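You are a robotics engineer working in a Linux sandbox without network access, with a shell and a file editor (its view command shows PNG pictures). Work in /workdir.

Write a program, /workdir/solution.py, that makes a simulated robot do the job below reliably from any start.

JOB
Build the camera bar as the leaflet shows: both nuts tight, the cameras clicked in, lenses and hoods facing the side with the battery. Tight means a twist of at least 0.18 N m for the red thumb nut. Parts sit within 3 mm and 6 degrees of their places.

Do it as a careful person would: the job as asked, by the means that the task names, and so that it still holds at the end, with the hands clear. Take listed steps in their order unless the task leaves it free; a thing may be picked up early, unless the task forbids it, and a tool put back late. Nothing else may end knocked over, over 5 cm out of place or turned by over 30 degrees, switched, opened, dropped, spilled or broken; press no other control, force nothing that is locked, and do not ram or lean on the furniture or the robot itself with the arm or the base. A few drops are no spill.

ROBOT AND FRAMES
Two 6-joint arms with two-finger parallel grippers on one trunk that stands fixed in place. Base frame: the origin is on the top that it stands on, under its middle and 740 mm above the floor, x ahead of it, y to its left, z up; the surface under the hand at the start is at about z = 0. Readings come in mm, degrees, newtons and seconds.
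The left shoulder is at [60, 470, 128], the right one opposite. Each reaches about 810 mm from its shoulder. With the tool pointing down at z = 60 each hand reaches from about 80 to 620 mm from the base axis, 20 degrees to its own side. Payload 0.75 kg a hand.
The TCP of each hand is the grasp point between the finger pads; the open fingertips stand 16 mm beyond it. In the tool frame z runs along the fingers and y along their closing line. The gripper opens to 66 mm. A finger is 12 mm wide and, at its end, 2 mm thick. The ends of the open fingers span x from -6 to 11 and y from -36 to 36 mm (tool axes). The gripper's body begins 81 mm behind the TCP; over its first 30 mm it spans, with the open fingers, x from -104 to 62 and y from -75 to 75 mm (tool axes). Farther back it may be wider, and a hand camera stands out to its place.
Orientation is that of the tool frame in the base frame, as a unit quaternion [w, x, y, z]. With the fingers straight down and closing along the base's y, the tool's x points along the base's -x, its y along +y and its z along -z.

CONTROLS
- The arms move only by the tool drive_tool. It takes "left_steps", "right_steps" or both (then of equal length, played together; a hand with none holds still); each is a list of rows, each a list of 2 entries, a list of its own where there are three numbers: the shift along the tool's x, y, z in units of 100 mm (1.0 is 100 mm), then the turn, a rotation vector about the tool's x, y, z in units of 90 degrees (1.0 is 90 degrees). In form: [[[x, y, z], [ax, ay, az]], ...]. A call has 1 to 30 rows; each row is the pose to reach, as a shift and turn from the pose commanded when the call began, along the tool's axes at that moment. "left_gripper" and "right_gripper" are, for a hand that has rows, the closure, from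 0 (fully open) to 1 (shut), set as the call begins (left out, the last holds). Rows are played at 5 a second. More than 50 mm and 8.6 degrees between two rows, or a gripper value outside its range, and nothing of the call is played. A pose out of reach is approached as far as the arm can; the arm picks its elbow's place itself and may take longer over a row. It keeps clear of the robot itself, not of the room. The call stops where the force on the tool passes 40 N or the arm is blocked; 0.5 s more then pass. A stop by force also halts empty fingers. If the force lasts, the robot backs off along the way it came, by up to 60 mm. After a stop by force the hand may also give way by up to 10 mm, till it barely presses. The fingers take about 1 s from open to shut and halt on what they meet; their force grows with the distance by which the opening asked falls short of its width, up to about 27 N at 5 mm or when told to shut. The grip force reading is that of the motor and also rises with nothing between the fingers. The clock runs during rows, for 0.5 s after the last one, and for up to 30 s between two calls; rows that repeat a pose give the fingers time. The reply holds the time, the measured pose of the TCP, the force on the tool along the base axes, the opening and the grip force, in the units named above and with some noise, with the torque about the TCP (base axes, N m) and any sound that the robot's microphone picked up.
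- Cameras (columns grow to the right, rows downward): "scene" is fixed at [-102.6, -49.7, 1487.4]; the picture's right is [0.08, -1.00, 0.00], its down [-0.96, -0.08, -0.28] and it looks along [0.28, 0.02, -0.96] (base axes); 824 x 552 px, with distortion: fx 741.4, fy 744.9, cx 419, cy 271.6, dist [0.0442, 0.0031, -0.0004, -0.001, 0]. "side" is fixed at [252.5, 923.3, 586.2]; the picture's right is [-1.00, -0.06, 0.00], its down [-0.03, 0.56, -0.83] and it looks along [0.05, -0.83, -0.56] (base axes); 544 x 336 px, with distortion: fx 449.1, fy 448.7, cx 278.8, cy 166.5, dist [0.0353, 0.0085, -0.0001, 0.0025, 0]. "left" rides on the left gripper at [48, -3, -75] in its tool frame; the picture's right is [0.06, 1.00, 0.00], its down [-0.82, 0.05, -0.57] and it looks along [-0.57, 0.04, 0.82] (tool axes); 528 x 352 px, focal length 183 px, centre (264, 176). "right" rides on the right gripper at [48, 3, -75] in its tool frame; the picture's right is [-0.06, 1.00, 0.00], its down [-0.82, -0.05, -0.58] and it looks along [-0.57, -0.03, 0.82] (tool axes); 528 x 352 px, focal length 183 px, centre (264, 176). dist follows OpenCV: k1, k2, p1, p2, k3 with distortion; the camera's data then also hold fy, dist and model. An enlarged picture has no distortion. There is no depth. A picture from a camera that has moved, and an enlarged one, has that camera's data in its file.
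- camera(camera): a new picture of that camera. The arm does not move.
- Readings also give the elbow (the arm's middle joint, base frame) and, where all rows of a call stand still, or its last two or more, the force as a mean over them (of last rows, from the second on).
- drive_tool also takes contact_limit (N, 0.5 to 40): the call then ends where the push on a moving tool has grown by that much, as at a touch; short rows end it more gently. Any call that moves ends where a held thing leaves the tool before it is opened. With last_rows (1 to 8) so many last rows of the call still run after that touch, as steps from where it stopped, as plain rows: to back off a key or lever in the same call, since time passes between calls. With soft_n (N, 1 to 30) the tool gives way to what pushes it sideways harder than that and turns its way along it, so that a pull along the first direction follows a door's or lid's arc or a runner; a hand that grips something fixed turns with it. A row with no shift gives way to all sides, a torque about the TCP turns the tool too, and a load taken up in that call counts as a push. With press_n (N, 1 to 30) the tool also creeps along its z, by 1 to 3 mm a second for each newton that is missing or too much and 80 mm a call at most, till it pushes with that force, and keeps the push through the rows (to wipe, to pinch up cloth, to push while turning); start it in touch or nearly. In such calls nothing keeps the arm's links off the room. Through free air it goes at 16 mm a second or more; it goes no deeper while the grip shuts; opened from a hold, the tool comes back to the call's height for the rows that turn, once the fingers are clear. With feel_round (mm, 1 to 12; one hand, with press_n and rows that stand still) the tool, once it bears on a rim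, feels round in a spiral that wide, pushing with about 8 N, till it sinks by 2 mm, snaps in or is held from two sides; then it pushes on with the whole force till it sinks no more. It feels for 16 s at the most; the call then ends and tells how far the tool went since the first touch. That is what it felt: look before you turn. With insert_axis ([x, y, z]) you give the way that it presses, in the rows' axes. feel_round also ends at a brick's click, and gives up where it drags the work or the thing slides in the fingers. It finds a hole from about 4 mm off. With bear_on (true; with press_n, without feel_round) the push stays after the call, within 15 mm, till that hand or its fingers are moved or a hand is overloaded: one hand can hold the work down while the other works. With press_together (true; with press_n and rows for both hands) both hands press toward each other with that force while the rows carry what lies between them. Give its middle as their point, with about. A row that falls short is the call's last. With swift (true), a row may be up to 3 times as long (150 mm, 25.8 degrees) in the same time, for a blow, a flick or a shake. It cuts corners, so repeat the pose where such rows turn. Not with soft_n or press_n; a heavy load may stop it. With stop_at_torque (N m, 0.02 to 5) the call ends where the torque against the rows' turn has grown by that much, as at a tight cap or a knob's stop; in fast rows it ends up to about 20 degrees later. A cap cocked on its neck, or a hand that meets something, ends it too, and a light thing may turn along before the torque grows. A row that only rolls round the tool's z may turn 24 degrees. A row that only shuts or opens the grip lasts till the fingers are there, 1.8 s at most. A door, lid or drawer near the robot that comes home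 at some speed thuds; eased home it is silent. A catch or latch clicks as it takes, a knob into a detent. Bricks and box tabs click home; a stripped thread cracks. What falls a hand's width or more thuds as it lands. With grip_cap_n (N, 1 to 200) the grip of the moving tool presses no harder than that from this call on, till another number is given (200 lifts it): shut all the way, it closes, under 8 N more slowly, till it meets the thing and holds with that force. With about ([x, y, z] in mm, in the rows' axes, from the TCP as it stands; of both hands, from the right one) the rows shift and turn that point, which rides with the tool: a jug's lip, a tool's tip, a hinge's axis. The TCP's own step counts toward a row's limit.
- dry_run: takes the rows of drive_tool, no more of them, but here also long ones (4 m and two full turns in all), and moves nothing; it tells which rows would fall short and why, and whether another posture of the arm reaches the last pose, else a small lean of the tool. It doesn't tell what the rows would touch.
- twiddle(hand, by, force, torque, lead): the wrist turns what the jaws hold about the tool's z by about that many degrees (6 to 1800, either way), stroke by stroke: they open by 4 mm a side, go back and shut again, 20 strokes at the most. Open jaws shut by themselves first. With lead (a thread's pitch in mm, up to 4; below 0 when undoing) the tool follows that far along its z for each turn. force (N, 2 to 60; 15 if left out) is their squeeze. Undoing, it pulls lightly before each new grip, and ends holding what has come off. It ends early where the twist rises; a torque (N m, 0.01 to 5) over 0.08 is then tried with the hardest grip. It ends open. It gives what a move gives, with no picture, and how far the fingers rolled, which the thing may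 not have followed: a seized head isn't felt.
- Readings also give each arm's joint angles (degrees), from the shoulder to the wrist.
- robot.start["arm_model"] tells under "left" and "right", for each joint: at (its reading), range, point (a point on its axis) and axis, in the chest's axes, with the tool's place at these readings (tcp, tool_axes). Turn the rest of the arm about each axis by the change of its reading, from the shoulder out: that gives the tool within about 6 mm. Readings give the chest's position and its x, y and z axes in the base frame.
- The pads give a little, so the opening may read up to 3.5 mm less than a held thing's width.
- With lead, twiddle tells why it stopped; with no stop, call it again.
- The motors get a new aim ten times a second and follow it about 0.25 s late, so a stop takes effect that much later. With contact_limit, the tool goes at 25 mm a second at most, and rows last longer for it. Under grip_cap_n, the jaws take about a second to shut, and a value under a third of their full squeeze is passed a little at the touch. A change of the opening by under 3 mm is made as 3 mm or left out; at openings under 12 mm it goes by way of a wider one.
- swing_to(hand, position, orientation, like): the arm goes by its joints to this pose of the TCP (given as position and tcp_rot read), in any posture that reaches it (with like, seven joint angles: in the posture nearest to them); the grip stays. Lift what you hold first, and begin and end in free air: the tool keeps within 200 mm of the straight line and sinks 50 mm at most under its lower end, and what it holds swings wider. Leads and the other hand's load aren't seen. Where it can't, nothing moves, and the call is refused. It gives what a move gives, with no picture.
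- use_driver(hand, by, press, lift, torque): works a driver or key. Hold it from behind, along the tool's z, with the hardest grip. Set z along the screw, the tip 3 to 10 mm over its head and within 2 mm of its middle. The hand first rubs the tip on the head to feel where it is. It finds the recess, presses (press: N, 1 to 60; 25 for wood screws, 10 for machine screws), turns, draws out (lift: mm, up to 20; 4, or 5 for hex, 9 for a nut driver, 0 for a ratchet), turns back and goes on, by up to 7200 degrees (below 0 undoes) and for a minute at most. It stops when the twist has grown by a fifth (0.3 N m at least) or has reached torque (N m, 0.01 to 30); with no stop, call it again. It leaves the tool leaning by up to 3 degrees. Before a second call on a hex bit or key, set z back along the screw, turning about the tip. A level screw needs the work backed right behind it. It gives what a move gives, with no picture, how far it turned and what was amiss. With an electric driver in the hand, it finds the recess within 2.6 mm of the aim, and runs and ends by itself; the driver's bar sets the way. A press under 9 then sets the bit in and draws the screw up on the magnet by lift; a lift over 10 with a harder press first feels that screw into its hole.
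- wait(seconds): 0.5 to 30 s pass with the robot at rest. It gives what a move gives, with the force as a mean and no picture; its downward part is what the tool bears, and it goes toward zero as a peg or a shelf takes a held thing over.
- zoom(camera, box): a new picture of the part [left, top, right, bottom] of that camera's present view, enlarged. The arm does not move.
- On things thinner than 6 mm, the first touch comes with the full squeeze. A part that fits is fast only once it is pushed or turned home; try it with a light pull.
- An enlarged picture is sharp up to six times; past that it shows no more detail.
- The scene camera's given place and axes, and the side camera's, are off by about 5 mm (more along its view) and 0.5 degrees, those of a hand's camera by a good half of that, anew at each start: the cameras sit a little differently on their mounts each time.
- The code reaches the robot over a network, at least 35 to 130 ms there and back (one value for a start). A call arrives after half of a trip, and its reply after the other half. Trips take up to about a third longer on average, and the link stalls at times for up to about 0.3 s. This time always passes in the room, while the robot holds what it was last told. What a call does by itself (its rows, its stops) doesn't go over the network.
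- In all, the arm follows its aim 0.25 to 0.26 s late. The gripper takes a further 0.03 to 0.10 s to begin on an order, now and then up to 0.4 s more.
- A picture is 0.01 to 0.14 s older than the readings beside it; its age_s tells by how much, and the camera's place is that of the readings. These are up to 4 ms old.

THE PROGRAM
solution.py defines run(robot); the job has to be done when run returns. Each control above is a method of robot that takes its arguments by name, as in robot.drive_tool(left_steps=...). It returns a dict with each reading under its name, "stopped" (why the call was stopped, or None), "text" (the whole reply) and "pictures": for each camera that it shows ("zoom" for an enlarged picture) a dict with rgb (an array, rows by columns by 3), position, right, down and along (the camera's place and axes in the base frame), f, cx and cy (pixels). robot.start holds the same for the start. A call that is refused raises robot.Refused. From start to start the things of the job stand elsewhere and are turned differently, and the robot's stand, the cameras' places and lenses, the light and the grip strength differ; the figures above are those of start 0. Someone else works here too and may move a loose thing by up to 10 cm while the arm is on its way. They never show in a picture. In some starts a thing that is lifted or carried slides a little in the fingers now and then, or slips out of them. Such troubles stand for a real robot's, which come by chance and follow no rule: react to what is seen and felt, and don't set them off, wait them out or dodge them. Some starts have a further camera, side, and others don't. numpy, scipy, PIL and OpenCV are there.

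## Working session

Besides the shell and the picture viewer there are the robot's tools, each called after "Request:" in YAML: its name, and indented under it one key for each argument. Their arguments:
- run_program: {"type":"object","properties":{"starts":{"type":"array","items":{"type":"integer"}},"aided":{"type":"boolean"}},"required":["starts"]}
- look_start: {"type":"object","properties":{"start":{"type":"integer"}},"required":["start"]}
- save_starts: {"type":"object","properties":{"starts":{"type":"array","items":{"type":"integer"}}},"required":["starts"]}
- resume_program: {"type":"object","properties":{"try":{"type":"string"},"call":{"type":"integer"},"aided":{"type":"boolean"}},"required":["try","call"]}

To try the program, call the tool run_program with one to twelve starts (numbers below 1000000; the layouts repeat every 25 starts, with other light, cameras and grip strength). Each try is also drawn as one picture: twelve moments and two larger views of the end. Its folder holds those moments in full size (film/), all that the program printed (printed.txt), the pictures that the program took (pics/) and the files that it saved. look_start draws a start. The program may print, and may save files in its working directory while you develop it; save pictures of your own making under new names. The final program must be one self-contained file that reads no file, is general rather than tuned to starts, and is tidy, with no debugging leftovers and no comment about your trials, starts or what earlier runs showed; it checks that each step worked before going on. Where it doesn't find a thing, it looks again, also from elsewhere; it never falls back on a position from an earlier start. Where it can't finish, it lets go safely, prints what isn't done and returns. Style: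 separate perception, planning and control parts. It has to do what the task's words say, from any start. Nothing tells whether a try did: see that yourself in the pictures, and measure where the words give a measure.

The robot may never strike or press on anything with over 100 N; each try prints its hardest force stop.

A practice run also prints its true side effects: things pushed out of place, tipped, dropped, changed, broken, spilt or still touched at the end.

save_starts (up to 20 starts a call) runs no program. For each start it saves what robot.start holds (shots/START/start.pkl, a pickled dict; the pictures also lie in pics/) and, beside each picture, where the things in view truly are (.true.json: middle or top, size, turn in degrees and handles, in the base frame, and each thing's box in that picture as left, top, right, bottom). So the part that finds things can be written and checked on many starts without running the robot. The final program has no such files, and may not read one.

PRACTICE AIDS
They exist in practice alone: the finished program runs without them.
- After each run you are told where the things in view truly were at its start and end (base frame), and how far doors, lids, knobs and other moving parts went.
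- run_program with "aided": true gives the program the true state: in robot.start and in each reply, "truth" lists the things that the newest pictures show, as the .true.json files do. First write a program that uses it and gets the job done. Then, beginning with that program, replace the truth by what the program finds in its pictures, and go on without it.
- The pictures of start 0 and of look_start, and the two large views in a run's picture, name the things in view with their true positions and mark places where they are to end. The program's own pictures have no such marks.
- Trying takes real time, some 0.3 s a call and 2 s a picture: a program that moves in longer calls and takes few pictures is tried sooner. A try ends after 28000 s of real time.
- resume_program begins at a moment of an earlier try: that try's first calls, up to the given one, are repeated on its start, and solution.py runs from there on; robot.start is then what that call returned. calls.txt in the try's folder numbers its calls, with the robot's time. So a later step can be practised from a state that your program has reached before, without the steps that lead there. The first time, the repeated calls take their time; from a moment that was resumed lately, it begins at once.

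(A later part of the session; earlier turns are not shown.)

```bash
cd /workdir && cat src/a_geometry.py src/b_parts.py
```

```text
"""Builds the camera bar with two arms.

Lengths are in mm, angles in degrees unless a name says otherwise, poses are 4 x 4 matrices.
The file has five parts: geometry, perception, planning, control and the job itself.
"""
import contextlib
import copy
import itertools

import cv2
import numpy as np
from scipy.sparse.csgraph import dijkstra
from scipy.spatial import ConvexHull
from scipy.spatial.transform import Rotation

HANDS = ("left", "right")
X, Y, Z = np.eye(3)


class Failure(Exception):
    """A step that cannot be done."""


class Mishap(Exception):
    """Something that did not go as planned, and that a fresh look and another try may mend."""


# ======================================================================================
# GEOMETRY: poses
# ======================================================================================

def unit(v):
    v = np.asarray(v, float)
    return v / np.maximum(np.linalg.norm(v, axis=-1, keepdims=True), 1e-12)


def shift(x=0.0, y=0.0, z=0.0):
    pose = np.eye(4)
    pose[:3, 3] = x, y, z
    return pose


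def turn(axis, degrees):
    """A turn about the x (0), y (1) or z (2) axis."""
    c, s = np.cos(np.radians(degrees)), np.sin(np.radians(degrees))
    i, j = (axis + 1) % 3, (axis + 2) % 3
    pose = np.eye(4)
    pose[i, i], pose[i, j], pose[j, i], pose[j, j] = c, -s, s, c
    return pose


def frame(rotation, position):
    pose = np.zeros(np.shape(rotation)[:-2] + (4, 4))
    pose[..., :3, :3], pose[..., :3, 3], pose[..., 3, 3] = rotation, position, 1.0
    return pose


def inverse(pose):
    back = np.swapaxes(pose[..., :3, :3], -1, -2)
    return frame(back, -(back @ pose[..., :3, 3:])[..., 0])


def apply(pose, points):
    return np.asarray(points, float) @ pose[:3, :3].T + pose[:3, 3]


def rotation_vector(matrix):
    return np.degrees(Rotation.from_matrix(matrix[:3, :3]).as_rotvec())


def nudged(pose, twist):
    """The pose shifted by twist[:3] and turned about its origin by twist[3:], in its parent's axes."""
    spin = cv2.Rodrigues(np.radians(np.asarray(twist[3:], float)))[0]
    return frame(spin @ pose[:3, :3], pose[:3, 3] + twist[:3])


def twist_between(a, b):
    """The twist for which nudged(a, twist) is b."""
    return np.r_[b[:3, 3] - a[:3, 3], rotation_vector(b[:3, :3] @ a[:3, :3].T)]


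def gap_between(a, b):
    """Distance and angle between two poses."""
    twist = twist_between(a, b)
    return np.linalg.norm(twist[:3]), np.linalg.norm(twist[3:])


def doubt_in(pose, spreads):
    """The covariance of a twist with these spreads along and about the pose's own axes."""
    axes = np.kron(np.eye(2), pose[:3, :3])
    return axes @ np.diag(np.square(spreads)) @ axes.T


def yaw_of(pose):
    return np.degrees(np.arctan2(pose[1, 0], pose[0, 0]))


def tilt_between(a, b):
    """The angle between two directions."""
    return np.degrees(np.arccos(np.clip(unit(a) @ unit(b), -1.0, 1.0)))


# ======================================================================================
# GEOMETRY: shapes
# ======================================================================================

class Shape:
    """A rigid thing: convex solids, which hide and obstruct, and the edges that a picture shows.

    An edge runs from a to b between the faces with the outward normals n1 and n2. A rounded edge
    is given by the axis of its rounding and the radius; one without normals is a rod.
    """

    def __init__(self):
        self.solids, self.corners, self._edges, self._table = [], [], [], None

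    def solid(self, points):
        points = np.asarray(points, float)
        planes = ConvexHull(points).equations
        self.solids.append(planes[np.unique(planes.round(4), axis=0, return_index=True)[1]])
        self.corners.append(points)
        return self

    def edge(self, a, b, n1, n2, radius=0.0, weight=1.0):
        self._edges.append(np.r_[a, b, n1, n2, radius, weight])
        return self

    def block(self, low, high):
        return self.solid(list(itertools.product(*zip(low, high))))

    def outline(self, low, high, radius=0.0, corner=0.0, inward=False, top=1.0, sides=1.0, bottom=0.5):
        """The edges of a box, or of a box-shaped hole; corner is the radius of its upright edges."""
        low, high = np.array(low, float), np.array(high, float)
        sign = -1.0 if inward else 1.0
        corner = max(corner, radius)
        for axis in range(3):
            i, j = [k for k in range(3) if k != axis]
            for si, sj in itertools.product((-1, 1), repeat=2):
                weight = sides if axis == 2 else top if sj > 0 else bottom
                if not weight:
                    continue
                rounding = corner if axis == 2 else radius
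                a, b = low.copy(), high.copy()
                a[axis] += radius if axis == 2 else corner
                b[axis] -= radius if axis == 2 else corner
                a[i] = b[i] = (high[i] if si > 0 else low[i]) - sign * si * rounding
                a[j] = b[j] = (high[j] if sj > 0 else low[j]) - (sign if axis == 2 else 1) * sj * rounding
                n2 = np.eye(3)[j] * (sign * sj if axis == 2 else 1 if inward else sj)
                self.edge(a, b, np.eye(3)[i] * sign * si, n2, rounding, weight)
        return self

    def box(self, low, high, radius=0.0, corner=0.0, **weights):
        inset = 0.3 * np.array([max(corner, radius), max(corner, radius), radius])
        self.block(np.add(low, inset), np.subtract(high, inset))
        return self.outline(low, high, radius, corner, **weights)

    def fence(self, middle, inner, outer, z0, z1, radius=0.0, corner=0.0, bottom=0.5):
        """Four walls round an opening; inner and outer are their half sizes."""
        (x, y), (a, b), (c, d) = middle, inner, outer
        c0, d0 = c - 0.3 * corner, d - 0.3 * corner
        for s in (-1, 1):
            self.block((x + s * a, y - d0, z0), (x + s * c0, y + d0, z1))
            self.block((x - c0, y + s * b, z0), (x + c0, y + s * d0, z1))
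        self.outline((x - c, y - d, z0), (x + c, y + d, z1), radius, corner, bottom=bottom)
        return self.outline((x - a, y - b, z0), (x + a, y + b, z1), inward=True, sides=0, bottom=0.5)

    def ring(self, middle, radius, normal=Z, inward=False, weight=1.0, count=12):
        normal = np.asarray(normal, float)
        u = unit(np.cross(normal, X if abs(normal[0]) < 0.9 else Y))
        v = np.cross(normal, u)
        half = radius * np.pi / count * 0.8
        for angle in np.arange(count) * 2 * np.pi / count:
            out = np.cos(angle) * u + np.sin(angle) * v
            along, point = np.cross(normal, out) * half, middle + radius * out
            self.edge(point - along, point + along, -out if inward else out, normal, 0.0, weight)
        return self

    def rod(self, x, y, radius, z0, z1, weight=1.0):
        angles = np.arange(8) * np.pi / 4
        self.solid([(x + 0.97 * radius * np.cos(a), y + 0.97 * radius * np.sin(a), z)
                    for a in angles for z in (z0, z1)])
        return self.edge((x, y, z0), (x, y, z1), (0, 0, 0), (0, 0, 0), radius, weight)

    def add(self, other, pose):
        """Takes in another shape at a pose."""
        self.solids += [planes @ inverse(pose) for planes in other.solids]
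        self.corners += [apply(pose, points) for points in other.corners]
        for row in other.edges:
            self.edge(*apply(pose, row[:6].reshape(2, 3)), *row[6:12].reshape(2, 3) @ pose[:3, :3].T, *row[12:])
        return self

    @property
    def edges(self):
        if self._table is None:
            self._table = np.array(self._edges).reshape(-1, 14)
        return self._table

    @property
    def points(self):
        return np.vstack(self.corners)

    def hides(self, eye, points):
        """Which of the points cannot be seen from the eye; both are in the shape's frame."""
        hidden = np.zeros(len(points), bool)
        rays = points - eye
        for planes in self.solids:
            start = planes[:, :3] @ eye + planes[:, 3]
            slope = rays @ planes[:, :3].T
            slope[np.abs(slope) < 1e-9] = 1e-9
            reach = -start / slope
            enter = np.where(slope < 0, reach, 0.0).max(axis=1)
            leave = np.where(slope > 0, reach, 1.0).min(axis=1)
            hidden |= np.maximum(enter, 0.0) < np.minimum(leave, 1.0)
        return hidden


class Boxes:
    """Oriented boxes that stand for a body in tests for collisions; the poses may have leading axes."""

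    def __init__(self, poses, halves):
        self.poses, self.halves = poses, halves

    @classmethod
    def between(cls, *spans, margin=0.0):
        """Boxes from (low corner, high corner) pairs, grown by the margin."""
        spans = np.array(spans, float)
        return cls(np.array([shift(*middle) for middle in spans.mean(axis=1)]),
                   np.abs(spans[:, 1] - spans[:, 0]) / 2 + margin)

    @classmethod
    def join(cls, *groups):
        return cls(np.concatenate([g.poses for g in groups], axis=-3), np.concatenate([g.halves for g in groups]))

    def at(self, pose):
        return Boxes(pose[..., None, :, :] @ self.poses, self.halves)

    def __getitem__(self, which):
        return Boxes(self.poses[which], self.halves[which])

    def grown(self, margin):
        return Boxes(self.poses, self.halves + margin)

    def shape(self):
        shape, signs = Shape(), np.array(list(itertools.product((-1, 1), repeat=3)))
        for pose, half in zip(self.poses, self.halves):
            shape.solid(apply(pose, signs * half))
        return shape

    def clearance(self, fixed, enough=30.0):
        """For each placing of these boxes, a lower bound of their distance from the fixed ones, up to enough."""
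        poses = self.poses.reshape((-1,) + self.poses.shape[-3:])
        result = np.full(len(poses), enough)
        reach = np.einsum("nkij,kj->nki", np.abs(poses[..., :3, :3]), self.halves) + enough
        low, high = poses[..., :3, 3] - reach, poses[..., :3, 3] + reach
        for pose, half in zip(fixed.poses, fixed.halves):
            extent = np.abs(pose[:3, :3]) @ half
            n, k = np.nonzero(((low < pose[:3, 3] + extent) & (high > pose[:3, 3] - extent)).all(axis=-1))
            if len(n):
                np.minimum.at(result, n, self._apart(inverse(pose) @ poses[n, k], half, self.halves[k]))
        return result.reshape(self.poses.shape[:-3])

    @staticmethod
    def _apart(poses, a, b):
        """The widest gap along any separating axis between an unturned box a and boxes b at the poses."""
        r, t = poses[:, :3, :3], poses[:, :3, 3]
        size = np.abs(r)
        faces = np.maximum(np.abs(t) - a - np.einsum("nij,nj->ni", size, b),
                           np.abs(np.einsum("nij,ni->nj", r, t)) - b - a @ size)
        i, j = [1, 2, 0], [2, 0, 1]
        edges = (np.abs(t[:, j, None] * r[:, i] - t[:, i, None] * r[:, j])
                 - a[i, None] * size[:, j] - a[j, None] * size[:, i]
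                 - b[:, None, i] * size[:, :, j] - b[:, None, j] * size[:, :, i])
        edges = np.where(size < 0.999, edges / np.sqrt(np.maximum(1 - r ** 2, 1e-6)), -np.inf)
        return np.maximum(faces.max(axis=1), edges.max(axis=(1, 2)))


# ======================================================================================
# GEOMETRY: the arms
# ======================================================================================

class Kinematics:
    """One arm: waist, shoulder, elbow, forearm roll, wrist pitch and tool roll."""

    UPPER_ARM, FOREARM, HAND = np.array([59.55, 0.0, 300.0]), 300.0, 199.7
    LINK_TO_TOOL = np.array([[0.0, 0.0, 1.0], [0.0, 1.0, 0.0], [-1.0, 0.0, 0.0]])
    LOW = np.array([-150.0, -60.0, 22.0, -110.0, 8.0, -166.0])
    HIGH = np.array([150.0, 66.0, 160.0, 110.0, 119.0, 166.0])
    UPPER_BOXES = Boxes.between(((-35, -58, 70), (35, 58, 260)), ((-35, -58, 260), (90, 58, 335)))
    FORE_BOXES = Boxes.between(((-35, -58, -35), (110, 58, 35)), ((110, -42, -42), (335, 42, 42)))
    BASE_BOXES = Boxes.join(*(Boxes.between(((-104, -43, 0), (104, 43, 24)), ((-66, -28, 0), (66, 28, 165)))
                              .at(turn(2, angle)) for angle in (0, 45, 90, 135)))

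    def __init__(self, hand, start):
        model = start["arm_model"][hand]
        self.hand = hand
        self.shoulder = shift(*np.array(start["chest position"]).round() + model["point"][1])
        sense = np.sign(model["axis"][0][2])
        self.senses = np.array([sense, 1, 1, sense, 1, sense])

    def joints(self, reading):
        """The joint angles that agree best with the rounded readings of the joints and of the tool's pose."""
        rounded = np.array(reading[self.hand + "_joint angles"])[[0, 1, 3, 4, 5, 6]] * self.senses
        spin = Rotation.from_quat(np.roll(reading[self.hand + "_tcp_rot"], -1)).as_matrix()
        miss = twist_between(self.forward(rounded), frame(spin, reading[self.hand + "_position"]))
        jacobian, noise = self.jacobian(rounded), np.diag([0.09] * 3 + [0.04] * 3) / 0.03
        return rounded + jacobian.T @ np.linalg.solve(jacobian @ jacobian.T + noise ** 2, miss)

    def jacobian(self, q, point=(0, 0, 0)):
        """The twist at a point of the tool for a degree of each joint."""
        here, *moved = self.forward(q + 0.01 * np.eye(7, 6, -1)) @ shift(*point)
        return np.array([twist_between(here, pose) for pose in moved]).T / 0.01

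    @staticmethod
    def _spin(axis, degrees):
        c, s = np.cos(np.radians(degrees)), np.sin(np.radians(degrees))
        i, j = (axis + 1) % 3, (axis + 2) % 3
        matrix = np.zeros(np.shape(degrees) + (3, 3))
        matrix[..., axis, axis] = 1
        matrix[..., i, i], matrix[..., i, j], matrix[..., j, i], matrix[..., j, j] = c, -s, s, c
        return matrix

    def links(self, q):
        """The poses of the upper arm, the forearm and the tool, for any array of joint angles."""
        q = np.asarray(q, float)
        upper = self.shoulder[:3, :3] @ self._spin(2, q[..., 0]) @ self._spin(1, q[..., 1])
        fore = upper @ self._spin(1, q[..., 2] - 90)
        tool = fore @ self._spin(0, q[..., 3]) @ self._spin(1, q[..., 4]) @ self._spin(0, q[..., 5]) @ self.LINK_TO_TOOL
        elbow = self.shoulder[:3, 3] + upper @ self.UPPER_ARM
        tcp = elbow + fore[..., 0] * self.FOREARM + tool[..., 2] * self.HAND
        return frame(upper, self.shoulder[:3, 3]), frame(fore, elbow), frame(tool, tcp)

    def forward(self, q):
        return self.links(q)[2]

    def body(self, q, in_hand):
        """The boxes of the arm, with those that ride on the tool."""
        upper, fore, tool = self.links(q)
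        return Boxes.join(self.UPPER_BOXES.at(upper), self.FORE_BOXES.at(fore), in_hand.at(tool))

    def base(self):
        return self.BASE_BOXES.at(shift(*self.shoulder[:2, 3]))

    def solve(self, tool):
        """The joint angles for any array of tool poses; a pose beyond reach gives a stretched elbow."""
        tool = inverse(self.shoulder) @ tool
        wrist = tool[..., :3, 3] - tool[..., :3, 2] * self.HAND
        upper, fore = np.linalg.norm(self.UPPER_ARM), self.FOREARM
        crook = np.degrees(np.arctan2(self.UPPER_ARM[0], self.UPPER_ARM[2]))
        span = np.clip(np.linalg.norm(wrist, axis=-1), 20.0, upper + fore - 1e-6)
        rise = np.degrees(np.arctan2(wrist[..., 2], np.hypot(wrist[..., 0], wrist[..., 1])))
        waist = np.degrees(np.arctan2(wrist[..., 1], wrist[..., 0]))
        shoulder = 90 - rise - crook - np.degrees(np.arccos((upper ** 2 + span ** 2 - fore ** 2) / (2 * upper * span)))
        elbow = 180 + crook - np.degrees(np.arccos((upper ** 2 + fore ** 2 - span ** 2) / (2 * upper * fore)))
        forearm = self._spin(2, waist) @ self._spin(1, shoulder + elbow - 90)
        m = np.swapaxes(forearm, -1, -2) @ tool[..., :3, :3] @ self.LINK_TO_TOOL.T
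        hand = np.degrees([np.arctan2(m[..., 1, 0], -m[..., 2, 0]), np.arccos(np.clip(m[..., 0, 0], -1, 1)),
                           np.arctan2(m[..., 0, 1], m[..., 0, 2])])
        return np.stack([waist, shoulder, elbow, *hand], axis=-1)

    def room(self, q):
        """How many degrees the tightest joint has left; below zero where the pose is not to be used."""
        return np.minimum(q - self.LOW, self.HIGH - q).min(axis=-1)


# ======================================================================================
# GEOMETRY: the parts, with z up as they are built in, x along the rail and -y to the front
# ======================================================================================

def foot_shape():
    shape = Shape().box((-125, -66, 0), (125, 66, 14), radius=1.6, corner=8.4)
    for x in STUD_X:
        shape.fence((x, RAIL_Y), (10.6, 10.6), (15.3, 15.3), 14, 40, 0.5, 1.7)
    shape.fence((-60, -30), (50.9, 14.9), (53.55, 17.55), 14, 28, 0.1, 1.0)
    return shape.fence((60, -28), (45.9, 25.9), (48.55, 28.55), 14, 24, 0.1, 1.0)


def upright_shape():
    shape = Shape().box((-10, -10, 0), (10, 10, 100), radius=0.3)
    return shape.rod(0, 0, 2.95, 100, 125.3).ring(np.array([0, 0, 126.0]), 2.3, count=8)


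def rail_shape():
    shape = Shape().box((-134, -18, 0), (134, 18, 12), corner=4)
    for x in PEG_X:
        shape.box((x - 6.9, -6.9, 12), (x + 6.9, 6.9, 21), radius=0.3)
    for x in STUD_X:
        shape.ring(np.array([x, 0, 12.0]), 3.4, inward=True, count=8).ring(np.array([x, 0, 0.0]), 3.4, -Z, True, count=8)
    return shape


def nut_shape():
    shape = Shape().rod(0, 0, 12.9, 6, 14).rod(0, 0, 7.5, 0, 6, weight=0.5)
    shape.ring(15 * Z, 12.05, weight=0.6).ring(6 * Z, 12.85, -Z, weight=0.6).ring(0 * Z, 7.5, -Z, weight=0.5)
    return shape.ring(15 * Z, 3.2, inward=True, count=8, weight=2).ring(0 * Z, 3.2, -Z, True, count=8, weight=2)


def cradle_shape():
    shape = Shape().outline((-29.4, -17.4, 0), (29.4, 17.4, 20), radius=0.3, corner=2.2)
    for low, high in (((26.8, -16.8, 0), (28.8, 16.8, 20)), ((-28.8, 14.75, 0), (28.8, 16.8, 20)),
                      ((7.45, -16.8, 0), (28.8, 16.8, 11)), ((-28.8, 7.45, 0), (28.8, 16.8, 11))):
        shape.block(low, high).block(np.multiply(low, (-1, -1, 1)), np.multiply(high, (-1, -1, 1)))
    shape.outline((-26.8, -14.75, 11), (26.8, 14.75, 20), inward=True, sides=0)
    shape.outline((-7.45, -7.45, 0), (7.45, 7.45, 11), inward=True, sides=0, bottom=0)
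    for side in (X, -X, Y, -Y):
        along = np.cross(Z, side)
        shape.edge(7.45 * (side - along), 7.45 * (side + along), -side, -Z)
    return shape


def camera_shape(lenses=True):
    shape = Shape().box((-26, -14, 0), (26, 14, 62), radius=4.5, bottom=1.0)
    for x, z, radius in LENSES if lenses else ():
        shape.ring(np.array([x, -14.3, z]), radius - 1.0, -Y, inward=True, weight=1.5)
    return shape


def hood_shape():
    a, b, wall, roof = 29.4, 24.75, 2.5, 24.8
    shape = Shape().box((-a, -b, roof), (a, b, 27), bottom=0, sides=0).block((-a, b - wall, 0), (a, b, roof))
    shape.edge((wall - a, -b, roof), (a - wall, -b, roof), -Y, -Z).edge((-a, b, 0), (a, b, 0), Y, -Z)
    shape.edge((wall - a, b - wall, 0), (a - wall, b - wall, 0), -Y, -Z)
    for side in (-1, 1):
        outer, inner = side * a, side * (a - wall)
        shape.block((outer, -b, 0), (inner, b, roof))
        shape.edge((outer, -b, 0), (outer, b, 0), side * X, -Z).edge((inner, -b, 0), (inner, b - wall, 0), -side * X, -Z)
        shape.edge((outer, -b, 0), (outer, -b, 27), side * X, -Y).edge((outer, b, 0), (outer, b, 27), side * X, Y)
        shape.edge((inner, -b, 0), (inner, -b, roof), -side * X, -Y)
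    return shape


def tray_shape():
    shape = Shape().block((-138, -143, 0), (138, 143, TRAY_FLOOR - 1))
    return shape.fence((0, 0), (136, 141), (140, 145), TRAY_FLOOR, 14, radius=1.5, corner=6)


def leaflet_shape():
    lean = shift(z=6) @ turn(1, 30.5)
    shape = Shape().solid(apply(lean, list(itertools.product((0, 3), (-210, 210), (0, 297)))))
    for a, b, out in (((0, -210, 0), (0, 210, 0), -Z), ((0, -210, 297), (0, 210, 297), Z),
                      ((0, -210, 0), (0, -210, 297), -Y), ((0, 210, 0), (0, 210, 297), Y)):
        shape.edge(apply(lean, a), apply(lean, b), -lean[:3, 0], lean[:3, :3] @ out)
    return shape.block((20, -210, 0), (190, 210, 4))


def leaflet_boxes():
    sheet = Boxes.between(((-2, -214, 0), (30, 214, 299))).at(shift(z=6) @ turn(1, 30.5))
    return Boxes.join(sheet, Boxes.between(((40, -214, 0), (195, 214, 60)), ((100, -150, 0), (195, 150, 170))))


def finger_shape(opening):
    """Both fingers in the tool's frame, a little larger than they are, for what they hide."""
    shape = Shape()
    outline = [(-6.5, 17.5, -1.2, 3.5), (10, 17.5, -1.2, 3.5), (-22, -25, 2, 23), (22, -25, 2, 23),
               (-32, -50, 4, 29), (31, -48, 4, 29), (-24, -72, 4, 29), (24, -72, 4, 29)]
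    for side in (-1, 1):
        shape.solid([(x, side * (opening / 2 + y), z) for x, z, *faces in outline for y in faces])
    return shape


def gripper_boxes(opening):
    """The fingers, the bar that carries them, the motor, the cameras and the wrist in the tool's frame."""
    fingers = [((x0, side * (opening / 2 + inner), z0), (x1, side * (opening / 2 + outer), z1)) for side in (-1, 1)
               for x0, x1, inner, outer, z0, z1 in (
                   (-6, 9.5, 0, 4.5, 11, 16), (-8, 11, 0.5, 7, 6, 11), (-10, 12, 1, 10, 0, 6), (-14, 15, 1.5, 15, -10, 0),
                   (-18, 18, 2.5, 20, -20, -10), (-24, 24, 3.5, 26.5, -35, -20), (-30, 30, 5, 27, -62, -35),
                   (-22, 21, 5, 27, -71, -62))]
    return Boxes.between(*fingers, ((-22, -76, -96), (20, 76, -71)), ((-40, -27, -133), (15, 27, -96)),
                         ((-113, -24, -141), (-38, 24, -94)), ((20, -10, -92), (63, 10, -70)),
                         ((-32, -32, -225), (32, 32, -133)))


RAIL_Y, STUD_X, PEG_X, TRAY_FLOOR = 36.0, (-56.0, 56.0), (-110.0, 0.0, 110.0), 4.0
LENSES = ((-7.0, 36.0, 10.0), (13.0, 44.0, 5.5), (13.0, 30.0, 5.5))
HALF_TURN = [np.eye(4), turn(2, 180)]
QUARTER_TURNS = [turn(2, angle) for angle in (0, 90, 180, 270)]
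LYING = {"up": np.eye(4), "front": turn(0, 90), "back": turn(0, -90), "over": turn(0, 180),
         "left": turn(1, -90), "right": turn(1, 90)}

# Redness, blueness, their spread, and by how much a thing of the colour is at least lighter than what is round it.
COLOURS = {"grey": (0.0, 0.0, 0.13, -9), "dark": (0.0, 0.02, 0.13, -9), "white": (0.0, 0.0, 0.11, 0.35),
           "metal": (0.0, 0.03, 0.11, 0.3), "cork": (0.1, -0.17, 0.13, -9), "orange": (0.52, -0.68, 0.24, -9),
           "red": (0.75, -0.1, 0.36, -9), "blue": (-0.52, 0.6, 0.36, -9), "green": (-0.48, -0.22, 0.27, -9)}


class Kind:
    """A kind of thing: its looks, the turns that leave it the same, how it can lie and the room it takes.

    rests names the ways to lie, the usual ones first; spans are its boxes' corners, if one box is too coarse.
    lookalikes are the turns that only its spots tell apart: (point, normal) pairs where it lacks its colour.
    """

    def __init__(self, name, shape, colour, count, symmetries, rests=("up",), spans=None, lookalikes=(), spots=(), usual=1):
        self.name, self.shape, self.colour, self.count, self.symmetries = name, shape, colour, count, symmetries
        self.spots, self.usual = np.array(spots, float).reshape(-1, 2, 3), usual
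        edges = shape.edges
        reach = edges[:, 12:13] * (1 - np.abs(unit(edges[:, 3:6] - edges[:, :3])))
        ends = np.vstack([edges[:, k:k + 3] + side * reach for k in (0, 3) for side in (-1, 1)] + [shape.points])
        self.low, self.high = ends.min(axis=0), ends.max(axis=0)
        self.middle, self.size = (self.low + self.high) / 2, self.high - self.low
        self.boxes = spans if isinstance(spans, Boxes) else Boxes.between(*(spans or [(self.low, self.high)]))
        self.rests = {name: shift(z=self.height(LYING[name]) / 2) @ LYING[name] @ shift(*-self.middle) for name in rests}
        self.lookalikes = [np.eye(4)] + [shift(*self.middle) @ turn(axis, 180) @ shift(*-self.middle) for axis in lookalikes]

    def height(self, pose):
        return np.abs(pose[2, :3]) @ self.size

    def resting(self, rest, x, y, z, yaw):
        """The pose of the thing lying on the level z with its middle over (x, y)."""
        return shift(x, y, z) @ turn(2, yaw) @ self.rests[rest]

    def levelled(self, pose, z):
        """The nearest pose at which the thing lies flat on the level z."""
        up = np.eye(3)[np.abs(pose[2, :3]).argmax()]
        up = pose[:3, :3] @ up * np.sign(pose[2, :3] @ up)
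        flat = frame(cv2.Rodrigues(unit(np.cross(up, Z)) * np.radians(tilt_between(up, Z)))[0] @ pose[:3, :3], 0.0)
        return shift(*apply(pose, self.middle)[:2], z + self.height(flat) / 2) @ flat @ shift(*-self.middle)

    def alike(self, pose, other):
        """Of the poses that look like this one, the nearest to the other."""
        return max((pose @ s for s in self.symmetries), key=lambda p: np.trace(p[:3, :3].T @ other[:3, :3]))


FOOT = Kind("foot", foot_shape(), "grey", 1, [np.eye(4)], spans=[
    ((-125, -66, 0), (125, 66, 14)), ((-113.6, -47.6, 14), (-6.4, -12.4, 28)), ((11.4, -56.6, 14), (108.6, 0.6, 24)),
    *(((x - 15.3, RAIL_Y - 15.3, 14), (x + 15.3, RAIL_Y + 15.3, 40)) for x in STUD_X)])
TRAY = Kind("tray", tray_shape(), "cork", 2, HALF_TURN, spans=[
    ((-140, -145, 0), (140, 145, TRAY_FLOOR)), *(((136 * s, -145, 0), (140 * s, 145, 15)) for s in (-1, 1)),
    *(((-140, 141 * s, 0), (140, 145 * s, 15)) for s in (-1, 1))])
LEAFLET = Kind("leaflet", leaflet_shape(), "paper", 1, [np.eye(4)], spans=leaflet_boxes())
HOLDER = Kind("holder", Shape().fence((0, 0), (11, 11), (15, 15), 0, 24), "cork", 2, QUARTER_TURNS)
UPRIGHT = Kind("upright", upright_shape(), "metal", 2, QUARTER_TURNS, ["up", "front"],
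               [((-10, -10, 0), (10, 10, 100)), ((-3, -3, 100), (3, 3, 126))])
RAIL = Kind("rail", rail_shape(), "dark", 1, HALF_TURN, ["up", "front", "over"],
            [((-134, -18, 0), (134, 18, 12)), *(((x - 7, -7, 12), (x + 7, 7, 21)) for x in PEG_X)])
NUT = Kind("nut", nut_shape(), "red", 2, [turn(2, angle) for angle in range(0, 360, 15)], ["up", "over", "front"],
           Boxes.join(*(Boxes.between(((-12.6, -5.3, 0), (12.6, 5.3, 15))).at(turn(2, a)) for a in (0, 45, 90, 135))))
CRADLE = Kind("cradle", cradle_shape(), "dark", 3, HALF_TURN, ["up", "over", "front", "left"])
CAMERA = Kind("camera", camera_shape(False), "white", 3, [np.eye(4)], ["front", "up", "left"], lookalikes=(0, 1, 2),
              spots=[((x, -14, z), -Y) for x, z, _ in LENSES], usual=3)
HOOD = Kind("hood", hood_shape(), "orange", 3, [np.eye(4)], ["up", "over", "back", "front", "left", "right"],
            lookalikes=(2,), spots=[((x, -24.75, 8), -Y) for x in (-12, 0, 12)])
BATTERY = Kind("battery", Shape().box((-50, -14, 0), (50, 14, 64), radius=4.8), "blue", 1, [np.eye(4)],
               ["up", "front", "back", "left"], lookalikes=(2,), spots=[((x, 14, 40), Y) for x in (-25, 0, 25)])
RECORDER = Kind("recorder", Shape().box((-45, -25, 0), (45, 25, 28), radius=2.5), "green", 1, HALF_TURN,
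                ["up", "front"])
PARTS = [RAIL, HOOD, BATTERY, RECORDER, NUT, CRADLE, CAMERA, UPRIGHT]


class Step:
    """One step of the leaflet: a kind of part, its place in the foot's frame and the steps whose parts carry it.

    depth is how far it goes down from where it first meets them, and proud how far it stays up till it is screwed
    or clicked home. entry is its pose in the place's frame when it is let go, and back how far the open hand then
    draws back. lean is how far the hand may be from upright, and gate how far in front of the place it comes down
    and leaves again. thing is the part once it sits there, and fast tells that it is home.
    """

    def __init__(self, kind, place, depth, carriers=(), proud=0.0, entry=np.eye(4), back=34.0, lean=50.0, gate=0.0):
        self.kind, self.place, self.depth, self.carriers = kind, place, depth, list(carriers)
        self.proud, self.entry, self.back, self.lean, self.gate = proud, entry, back, lean, gate
        self.thing, self.fast = None, False


def leaflet_steps():
    """The steps in their order.

    The finished bar is in the hand's way for the last two: the recorder goes in tipped forward, and with the battery
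    the hand passes between two cameras from the front.
    """
    uprights = [Step(UPRIGHT, shift(x, RAIL_Y, 14), 26) for x in STUD_X]
    rail = Step(RAIL, shift(0, RAIL_Y, 114), 26, uprights)
    nuts = [Step(NUT, shift(x, RAIL_Y, 126), 14, [upright], proud=6, lean=16) for x, upright in zip(STUD_X, uprights)]
    cradles = [Step(CRADLE, shift(x, RAIL_Y, 126), 9, [rail]) for x in PEG_X]
    cameras = [Step(CAMERA, cradle.place @ shift(z=11), 9, [cradle], proud=2) for cradle in cradles]
    hoods = [Step(HOOD, camera.place @ shift(0, -7.6, 37.2), 25, [camera]) for camera in cameras]
    return [*uprights, rail, *nuts, *cradles, *cameras, *hoods,
            Step(RECORDER, shift(60, -28, 14), 10, entry=shift(0, -21.5, 0) @ turn(0, 19) @ shift(0, 25, 0)),
            Step(BATTERY, shift(-60, -30, 14), 14, back=28, lean=62, gate=55)]
```

```bash
cd /workdir && cat src/c_vision.py src/d_calibration.py
```

```text
# ======================================================================================
# PERCEPTION: pictures and the edges in them
# ======================================================================================

class View:
    """One picture without distortion, with the camera's pose as it is read and as it is believed."""

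    def __init__(self, picture):
        rgb = np.ascontiguousarray(picture["rgb"])
        self.focal = np.array([picture["f"], picture.get("fy", picture["f"])], float)
        self.centre = np.array([picture["cx"], picture["cy"]], float) - 0.5
        if np.any(picture.get("dist", 0)):
            matrix = np.array([[self.focal[0], 0, self.centre[0]], [0, self.focal[1], self.centre[1]], [0, 0, 1]])
            rgb = cv2.undistort(rgb, matrix, np.array(picture["dist"], float))
        self.image = cv2.GaussianBlur(rgb.astype(np.float32), (0, 0), 0.6)
        self.size = np.array(rgb.shape[1::-1])
        axes = np.column_stack([picture["right"], picture["down"], picture["along"]])
        self.read = frame(Rotation.from_matrix(axes).as_matrix(), picture["position"])
        self.pose, self.blockers, self.camera, self.joints, self.tool = self.read, [], None, None, None

    def around(self, point, radius, pixel):
        """The part of the picture within a radius of a point, scaled so that a pixel is that many mm there."""
        middle, depth = self.project(point)
        scale = min(depth / self.focal[0] / pixel, 1.5)
        part, half = copy.copy(self), int(radius * self.focal[0] * scale / depth)
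        low = np.maximum(middle * scale - half, 0).round()
        part.size = np.maximum(np.minimum(middle * scale + half, self.size * scale) - low, 8).astype(int)
        part.focal, part.centre = self.focal * scale, self.centre * scale - low
        matrix = np.column_stack([np.eye(2) * scale, -low])
        part.image = cv2.warpAffine(self.image, matrix, tuple(part.size), borderMode=cv2.BORDER_REPLICATE)
        return part

    def silhouette(self, shape, pose, grow=0):
        """The mask of the pixels that a shape covers, grown or shrunk by some pixels."""
        mask = np.zeros(self.size[::-1], np.uint8)
        for corners in shape.corners:
            pixels, depth = self.project(apply(pose, corners))
            if depth.min() > 5:
                cv2.fillConvexPoly(mask, cv2.convexHull(np.clip(pixels, -2e4, 2e4).round().astype(np.int32)), 1)
        disc = cv2.getStructuringElement(cv2.MORPH_ELLIPSE, (2 * abs(grow) + 1,) * 2)
        return (cv2.dilate if grow > 0 else cv2.erode)(mask, disc) > 0

    def project(self, points):
        local = apply(inverse(self.pose), points)
        depth = np.maximum(local[..., 2:], 1e-3)
        return local[..., :2] / depth * self.focal + self.centre, local[..., 2]

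    def inside(self, pixels, margin=0):
        return np.all((pixels >= margin) & (pixels <= self.size - 1 - margin), axis=-1)

    def rays(self, pixels):
        flat = (np.asarray(pixels, float) - self.centre) / self.focal
        return np.concatenate([flat, np.ones_like(flat[..., :1])], axis=-1) @ self.pose[:3, :3].T

    def on_level(self, pixels, z):
        """Where the pixels' rays meet the level z."""
        rays, eye = self.rays(pixels), self.pose[:3, 3]
        return eye + rays * ((z - eye[2]) / rays[..., 2:])

    def hidden(self, points, others):
        """Which points are behind one of the (shape, pose) pairs or behind the view's own blockers."""
        hidden = np.zeros(len(points), bool)
        for shape, pose in itertools.chain(others, self.blockers):
            back = inverse(pose)
            hidden |= shape.hides(apply(back, self.pose[:3, 3]), apply(back, points))
        return hidden

    def sample(self, pixels, image=None):
        pixels = np.asarray(pixels, np.float32)
        flat = pixels.reshape(-1, 2)
        padded = np.resize(flat, ((len(flat) // 1024 + 1) * 1024, 2)).reshape(-1, 1024, 2)
        image = self.image if image is None else image
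        values = cv2.remap(image, padded, None, cv2.INTER_LINEAR, borderMode=cv2.BORDER_REPLICATE)
        return values.reshape((-1,) + image.shape[2:])[:len(flat)].reshape(pixels.shape[:-1] + image.shape[2:])


class Contour:
    """Short pieces of the edges that a view shows of a shape at a pose."""

    def __init__(self, view, shape, pose, others=(), spacing=11.0):
        table = shape.edges
        ends = [view.project(apply(pose, table[:, k:k + 3])) for k in (0, 3)]
        near = np.maximum(np.minimum(ends[0][1], ends[1][1]), 25.0)
        length = np.linalg.norm(table[:, 3:6] - table[:, :3], axis=1)
        span = np.minimum(np.linalg.norm(ends[1][0] - ends[0][0], axis=1), 2 * length * view.focal[0] / near)
        counts = np.clip(np.round(span / spacing), 1, 80).astype(int)
        index = np.repeat(np.arange(len(table)), counts)
        share = (np.concatenate([np.arange(n) for n in counts]) + 0.5) / counts[index]
        self.index, self.share = index, share
        eye = apply(inverse(pose), view.pose[:3, 3])
        points, outward, weight = self.locate(table, eye)
        step = (table[index, 3:6] - table[index, :3]) / counts[index, None] * 0.4
        pixels, depth = view.project(apply(pose, points))
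        keep = (weight > 0) & (depth > 20) & view.inside(pixels, 3)
        for offset in (-1, 1):
            probe = (points + 0.35 * outward + offset * step)[keep]
            keep[keep] = ~(shape.hides(eye, probe) | view.hidden(apply(pose, probe), others))
        half = (view.project(apply(pose, points + step))[0] - view.project(apply(pose, points - step))[0]) / 2
        size = np.linalg.norm(half, axis=1)
        keep &= size > 0.3
        self.index, self.share, self.points = index[keep], share[keep], points[keep]
        self.pixels, self.half = pixels[keep], half[keep]
        self.normal = unit(self.half[:, ::-1] * (1, -1))
        self.weight = weight[keep] * np.minimum(size[keep] / (0.4 * spacing), 1.0)
        self.offsets = self.strengths = None

    def locate(self, table, eye):
        """The pieces' middles as the eye sees them, the way out of the shape there, and their weights."""
        row = table[self.index]
        along = unit(row[:, 3:6] - row[:, :3])
        axis = row[:, :3] + self.share[:, None] * (row[:, 3:6] - row[:, :3])
        n1, n2, radius = row[:, 6:9], row[:, 9:12], row[:, 12]
        sight = eye - axis
        rod = ~n1.any(axis=1)
        seen1, seen2 = (n1 * sight).sum(1) > radius, (n2 * sight).sum(1) > radius
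        across = sight - along * (sight * along).sum(1, keepdims=True)
        side = unit(np.cross(along, across))
        side *= np.where(rod, np.where(np.arange(len(row)) % 2, 1, -1), np.sign((side * (n1 + n2)).sum(1)))[:, None]
        lean = np.clip(radius / np.maximum(np.linalg.norm(across, axis=1), 1e-6), 0, 0.9)[:, None]
        tangent = side * np.sqrt(1 - lean ** 2) + unit(across) * lean
        crease = (seen1 & seen2) | ((radius == 0) & ~rod)
        outward = np.where(crease[:, None], unit(n1 + n2), tangent)
        weight = row[:, 13] * (rod | seen1 | seen2) / np.where(crease, 1 + radius ** 2, 1)
        return axis + radius[:, None] * outward, outward, weight

    def search(self, view, reach, keep=3):
        """Finds the few strongest steps of colour across each piece, within reach pixels."""
        steps = np.arange(-reach - 1.5, reach + 1.6, 0.75)
        lines = self.pixels[:, None] + np.linspace(-1, 1, 5)[:, None] * self.half[:, None]
        profile = view.sample(lines[:, :, None] + steps[:, None] * self.normal[:, None, None]).mean(axis=1)
        change = profile[:, 2:] - profile[:, :-2]
        grey = change.mean(axis=2, keepdims=True)
        slope = np.sqrt(grey[..., 0] ** 2 + 1.5 * ((change - grey) ** 2).sum(axis=2))
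        before, here, after = slope[:, :-2], slope[:, 1:-1], slope[:, 2:]
        where = steps[2:-2] + 0.75 * 0.5 * (before - after) / np.minimum(before - 2 * here + after, -1e-6)
        contrast = here / (np.sqrt(profile[:, 2:-2].mean(axis=2) + 10.0) * 0.9)
        strength = np.where((here > before) & (here >= after), contrast ** 2 / (1 + contrast ** 2), 0.0)
        best = np.argsort(-strength, axis=1)[:, :keep]
        self.strengths = np.take_along_axis(strength, best, 1)
        self.offsets = np.where(self.strengths > 0, np.take_along_axis(where, best, 1), 1e3)
        return self

    def match(self, view, pose, blur):
        """How far each piece lies from its step in pixels, and how sure that match is (0 to 1)."""
        moved = ((view.project(apply(pose, self.points))[0] - self.pixels) * self.normal).sum(1)
        apart = self.offsets - moved[:, None]
        odds = self.strengths * np.exp(-0.5 * (apart / blur) ** 2)
        total = odds.sum(1)
        return (odds * apart).sum(1) / (total + 1e-12), total / (total + 0.12)

    def rows(self, view, pose, pivot):
        """How the pieces move across their edges, in pixels, with a twist of the shape about the pivot."""
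        world = apply(pose, self.points)
        local = apply(inverse(view.pose), world)
        scaled = self.normal * view.focal / local[:, 2:]
        gradient = np.column_stack([scaled, -(scaled * local[:, :2]).sum(1) / local[:, 2]]) @ view.pose[:3, :3].T
        return np.hstack([gradient, np.radians(np.cross(world - pivot, gradient))])


class EdgeMap:
    """How strong an edge of each of eight directions is near each pixel of an image."""

    def __init__(self, image, slack):
        image = cv2.GaussianBlur(image, (0, 0), 0.3 + 0.15 * slack)
        grey = image.mean(axis=2, keepdims=True)
        channels = np.concatenate([grey, 1.2 * (image - grey)], axis=2)
        scale = (1.0 + 0.15 * slack) / (np.sqrt(grey + 10.0) * 0.9 * 8 / 1.5)
        gx, gy = (cv2.Sobel(channels, cv2.CV_32F, *order) * scale for order in ((1, 0), (0, 1)))
        xx, xy, yy = (cv2.GaussianBlur((a * b).sum(axis=2), (0, 0), 0.8) for a, b in ((gx, gx), (gx, gy), (gy, gy)))
        disc = cv2.getStructuringElement(cv2.MORPH_ELLIPSE, (2 * int(slack) + 1,) * 2)
        layers = []
        for angle in np.arange(8) * np.pi / 8:
            c, s = np.cos(angle), np.sin(angle)
            across, along = c * c * xx + 2 * c * s * xy + s * s * yy, s * s * xx - 2 * c * s * xy + c * c * yy
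            energy = np.maximum(across - 4 * along, 0)
            layer = cv2.GaussianBlur(cv2.dilate(energy / (0.6 + energy), disc), (0, 0), 0.3 + 0.4 * slack)
            layers.append(layer - 0.5 * cv2.blur(layer, (8 * int(slack) + 9,) * 2))
        self.layers = np.pad(np.stack(layers).astype(np.float32), ((0, 0), (1, 1), (1, 1)))

    def score(self, pixels, normals, weights):
        """The mean response of pieces at pixels (placings, pieces, 2) with these normals and weights."""
        layer = np.round(np.arctan2(normals[..., 1], normals[..., 0]) * 8 / np.pi).astype(int) % 8
        u = np.clip(np.round(pixels[..., 0]).astype(int) + 1, 0, self.layers.shape[2] - 1)
        v = np.clip(np.round(pixels[..., 1]).astype(int) + 1, 0, self.layers.shape[1] - 1)
        return self.layers[layer, v, u] @ weights / weights.sum()


def likely_poses(view, shape, pose, covariance, others=(), count=6, slack=3):
    """Tries many poses drawn from the covariance of a twist and returns the few that suit the edges best."""
    contour = Contour(view, shape, pose, others)
    if len(contour.points) < 5:
        return [pose]
    random = np.random.default_rng(0)
    chosen = random.permutation(len(contour.points))[:140]
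    values, vectors = np.linalg.eigh(covariance)
    draws = random.standard_normal((12000, 6)) * 1.3
    twists = draws @ (vectors * np.sqrt(np.maximum(values, 0))).T
    spins = Rotation.from_rotvec(twists[:, 3:], degrees=True).as_matrix()
    world = (contour.points[chosen] @ pose[:3, :3].T) @ spins.transpose(0, 2, 1) + (pose[:3, 3] + twists[:, :3])[:, None]
    pixels = view.project(world)[0]
    scores = EdgeMap(view.image, slack).score(pixels, contour.normal[chosen], contour.weight[chosen])
    found = []
    for k in np.argsort(-scores)[:400]:
        if all(np.abs(pixels[k] - pixels[j]).mean() > 0.7 * slack for j in found):
            found.append(k)
            if len(found) == count:
                break
    return [nudged(pose, twists[k]) for k in found]


class Fit:
    """The pose near a guess at which a shape's edges lie best on those in some views.

    score is the share of the edges that is found, seen their length in pieces, and information the
    inverse covariance of the pose's twist from the pictures alone.
    """

    def __init__(self, views, shape, guess, doubt, others=(), reaches=(6, 4, 3, 2), start=None):
        self.pose, prior = guess if start is None else start, np.linalg.inv(doubt)
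        for reach in reaches:
            contours = [(view, Contour(view, shape, self.pose, others).search(view, reach)) for view in views]
            for blur in reach * np.array([0.6, 0.45, 0.35, 0.3]):
                self.information, pull = np.eye(6) * 1e-6, -prior @ twist_between(guess, self.pose)
                for view, contour in contours:
                    apart, sure = contour.match(view, self.pose, blur)
                    rows = contour.rows(view, self.pose, self.pose[:3, 3])
                    weighted = rows.T * (sure * contour.weight / blur ** 2)
                    self.information, pull = self.information + weighted @ rows, pull + weighted @ apart
                self.pose = nudged(self.pose, np.linalg.solve(self.information + prior, pull))
        self.seen = sum(contour.weight.sum() for _, contour in contours)
        self.score = sum(c.match(view, self.pose, 0.7)[1] @ c.weight for view, c in contours) / (self.seen + 2.0)
        self.doubt = np.linalg.inv(self.information + prior)

    @classmethod
    def anywhere(cls, view, shape, guess, doubt, others=(), count=6):
        """The best fit within the whole of the doubt, which may be many pixels wide."""
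        starts = [guess] + likely_poses(view, shape, guess, doubt, others, count)
        return max((cls([view], shape, guess, doubt, others, (5, 3, 2), start) for start in starts),
                   key=lambda fit: fit.score)

    @classmethod
    def closely(cls, views, shape, guess, doubt, others=()):
        """The best fit in a wide view, the first one, refined with closer views."""
        rough = cls.anywhere(views[0], shape, guess, doubt, others)
        return cls(views, shape, guess, doubt, others, start=rough.pose)


def tints(image):
    """Redness, blueness and lightness on a logarithmic scale."""
    red, green, blue = np.moveaxis(np.log(image + 4.0), -1, 0)
    return np.stack([red - green, blue - green, (red + green + blue) / 3], axis=-1)


def shows(view, kind, fit):
    """Whether a fit is good enough to be a thing of its kind; a knurled nut is told by its colour instead."""
    if kind is not NUT:
        return fit.score > 0.5
    redness, body = tints(view.image)[..., 0], view.silhouette(kind.shape, fit.pose, -2)
    for shape, pose in view.blockers:
        body &= ~view.silhouette(shape, pose)
    log("   red", (redness[body] > np.percentile(redness, 20) + 0.3).mean() if body.any() else None)  # DEV
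    return fit.score > 0.2 and body.any() and (redness[body] > np.percentile(redness, 20) + 0.3).mean() > 0.75


def spots_in_view(kind, pose, view, others=()):
    """The pixels of those of a kind's spots that face the camera with nothing in their way."""
    points, normals = apply(pose, kind.spots[:, 0] + kind.spots[:, 1]), kind.spots[:, 1] @ pose[:3, :3].T
    pixels, depth = view.project(points)
    facing = (unit(view.pose[:3, 3] - points) * normals).sum(axis=1) > 0.3
    return pixels[facing & (depth > 0) & view.inside(pixels, 3) & ~view.hidden(points, others)]


def spot_votes(kind, pose, view, others=()):
    """For each lookalike, 1 if the view shows its spots, -1 if it shows the plain body there, else 0."""
    votes = np.zeros(len(kind.lookalikes))
    body = view.silhouette(kind.shape, pose, -1)
    if not len(kind.spots) or not body.any():
        return votes
    hue = np.r_[COLOURS[kind.colour][:2], 0.0]
    tone = (tints(cv2.GaussianBlur(view.image, (0, 0), 1.5)) @ (unit(hue) / 0.22 if hue.any() else Z / 0.9)).astype(np.float32)
    seen = [view.sample(pixels, tone) if len(pixels) > 1 else np.zeros(0)
            for pixels in (spots_in_view(kind, pose @ alike, view, others) for alike in kind.lookalikes)]
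    for k, tones in enumerate(seen):
        if len(tones):
            plain = np.percentile(tone[body], 70) if hue.any() else np.concatenate(seen).max()
            votes[k] = 1 if np.median(tones) < plain - 1 else -1
            log("   spots", kind.name, k, plain - tones)  # DEV
    return votes


def wall_votes(kind, pose, view):
    """For each lookalike of a hood, 1 if the view shows its back wall, -1 if it shows the background there, else 0."""
    redness, free = tints(cv2.GaussianBlur(view.image, (0, 0), 1.0))[..., 0], np.ones(view.size[::-1], bool)
    for shape, at in view.blockers:
        free &= ~view.silhouette(shape, at, 2)
    inner, outer = ([view.silhouette(kind.shape, pose @ alike, grow) for alike in kind.lookalikes] for grow in (-3, 3))
    votes = np.zeros(2)
    for k in (0, 1):
        wall, roof = inner[k] & ~outer[1 - k] & free, inner[0] & inner[1] & free
        beside = (cv2.dilate(wall.astype(np.uint8), np.ones((41, 41))) > 0) & ~outer[0] & ~outer[1] & free
        if min(wall.sum(), roof.sum(), beside.sum()) > 400:
            own, body = (np.median(redness[part]) - np.median(redness[beside]) for part in (wall, roof))
            log("   wall", k, wall.sum(), own, body)  # DEV
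            votes[k] = (body > 0.15) * (int(own > 0.7 * body) - int(own < 0.35 * body))
    return votes


def votes_in(view, kind, pose, others=()):
    """How well each of a kind's lookalikes suits a view."""
    return wall_votes(kind, pose, view) if kind is HOOD else spot_votes(kind, pose, view, others)

# ======================================================================================
# PERCEPTION: where the hands and the cameras truly are
# ======================================================================================

class Calibration:
    """Estimates the joints' offsets, the cameras' mounts and the arms' mounts from sightings of the foot.

    nominal holds the arms as the readings describe them, kinematics the arms where they truly stand.
    """

    SLICES = {"left": slice(0, 18), "right": slice(18, 36), "scene": slice(36, 42), "foot": slice(42, 45)}
    ARM_SPREAD = [1.0, 0.5, 0.5, 2.5, 2.5, 3.5] + [3.0, 3.0, 3.5, 0.35, 0.35, 0.35] + [3.0, 3.0, 2.0, 0.5, 0.5, 0.1]
    SPREAD = np.array(ARM_SPREAD * 2 + [5.0, 5.0, 10.0, 0.5, 0.5, 0.5] + [30.0, 30.0, 5.0])
    JITTER = np.diag([0.25, 0.25, 0.3, 0.08, 0.08, 0.06]) ** 2

    def __init__(self, start):
        self.nominal, self.kinematics = ({hand: Kinematics(hand, start) for hand in HANDS} for _ in range(2))
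        self.begin(np.eye(4))

    def begin(self, foot):
        self.values, self.covariance = np.zeros(len(self.SPREAD)), np.diag(self.SPREAD ** 2)
        self.foot_guess, self.sightings = FOOT.levelled(foot, 0.0), []

    def offsets(self, hand):
        return self.values[self.SLICES[hand]][:6]

    def camera(self, view, values=None):
        """Where a view's camera truly is."""
        own = (self.values if values is None else values)[self.SLICES[view.camera]]
        if view.camera == "scene":
            return nudged(view.read, own)
        arm = self.nominal[view.camera]
        true, read = arm.forward([view.joints + own[:6], view.joints])
        mount = nudged(arm.shoulder, own[12:]) @ inverse(arm.shoulder)
        return mount @ true @ inverse(read) @ view.read @ nudged(np.eye(4), own[6:12])

    def foot(self, values=None):
        x, y, yaw = (self.values if values is None else values)[self.SLICES["foot"]]
        return nudged(self.foot_guess, np.array([x, y, 0, 0, 0, yaw]))

    def _seen(self, view, values):
        return view.read @ inverse(self.camera(view, values)) @ self.foot(values)

    def _jacobian(self, view):
        here = self._seen(view, self.values)
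        jacobian = np.zeros((6, len(self.values)))
        for k in itertools.chain(*(range(s.start, s.stop) for s in (self.SLICES[view.camera], self.SLICES["foot"]))):
            moved = self.values.copy()
            moved[k] += 0.01
            jacobian[:, k] = twist_between(here, self._seen(view, moved)) / 0.01
        return here, jacobian

    def foot_doubt(self, view):
        """The covariance of the twist by which the foot may seem to be off in this view."""
        jacobian = self._jacobian(view)[1]
        return jacobian @ self.covariance @ jacobian.T + 4 * self.JITTER

    def add(self, view, foot, information):
        """Takes in the pose at which the view shows the foot, with the information matrix of its twist."""
        weight = np.linalg.inv(np.linalg.inv(information) + self.JITTER)
        self.sightings.append((view, view.read @ inverse(view.pose) @ foot, weight))
        for _ in range(4):
            normal, pull = np.diag(self.SPREAD ** -2), -self.values / self.SPREAD ** 2
            for seen_in, seen, weight in self.sightings:
                expected, jacobian = self._jacobian(seen_in)
                miss = twist_between(expected, seen)
                trust = weight / (1 + miss @ weight @ miss / 40)
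                normal, pull = normal + jacobian.T @ trust @ jacobian, pull + jacobian.T @ trust @ miss
            self.covariance = np.linalg.inv(normal)
            self.values = self.values + self.covariance @ pull

        for hand in HANDS:
            self.kinematics[hand].shoulder = nudged(self.nominal[hand].shoulder, self.values[self.SLICES[hand]][12:])
```

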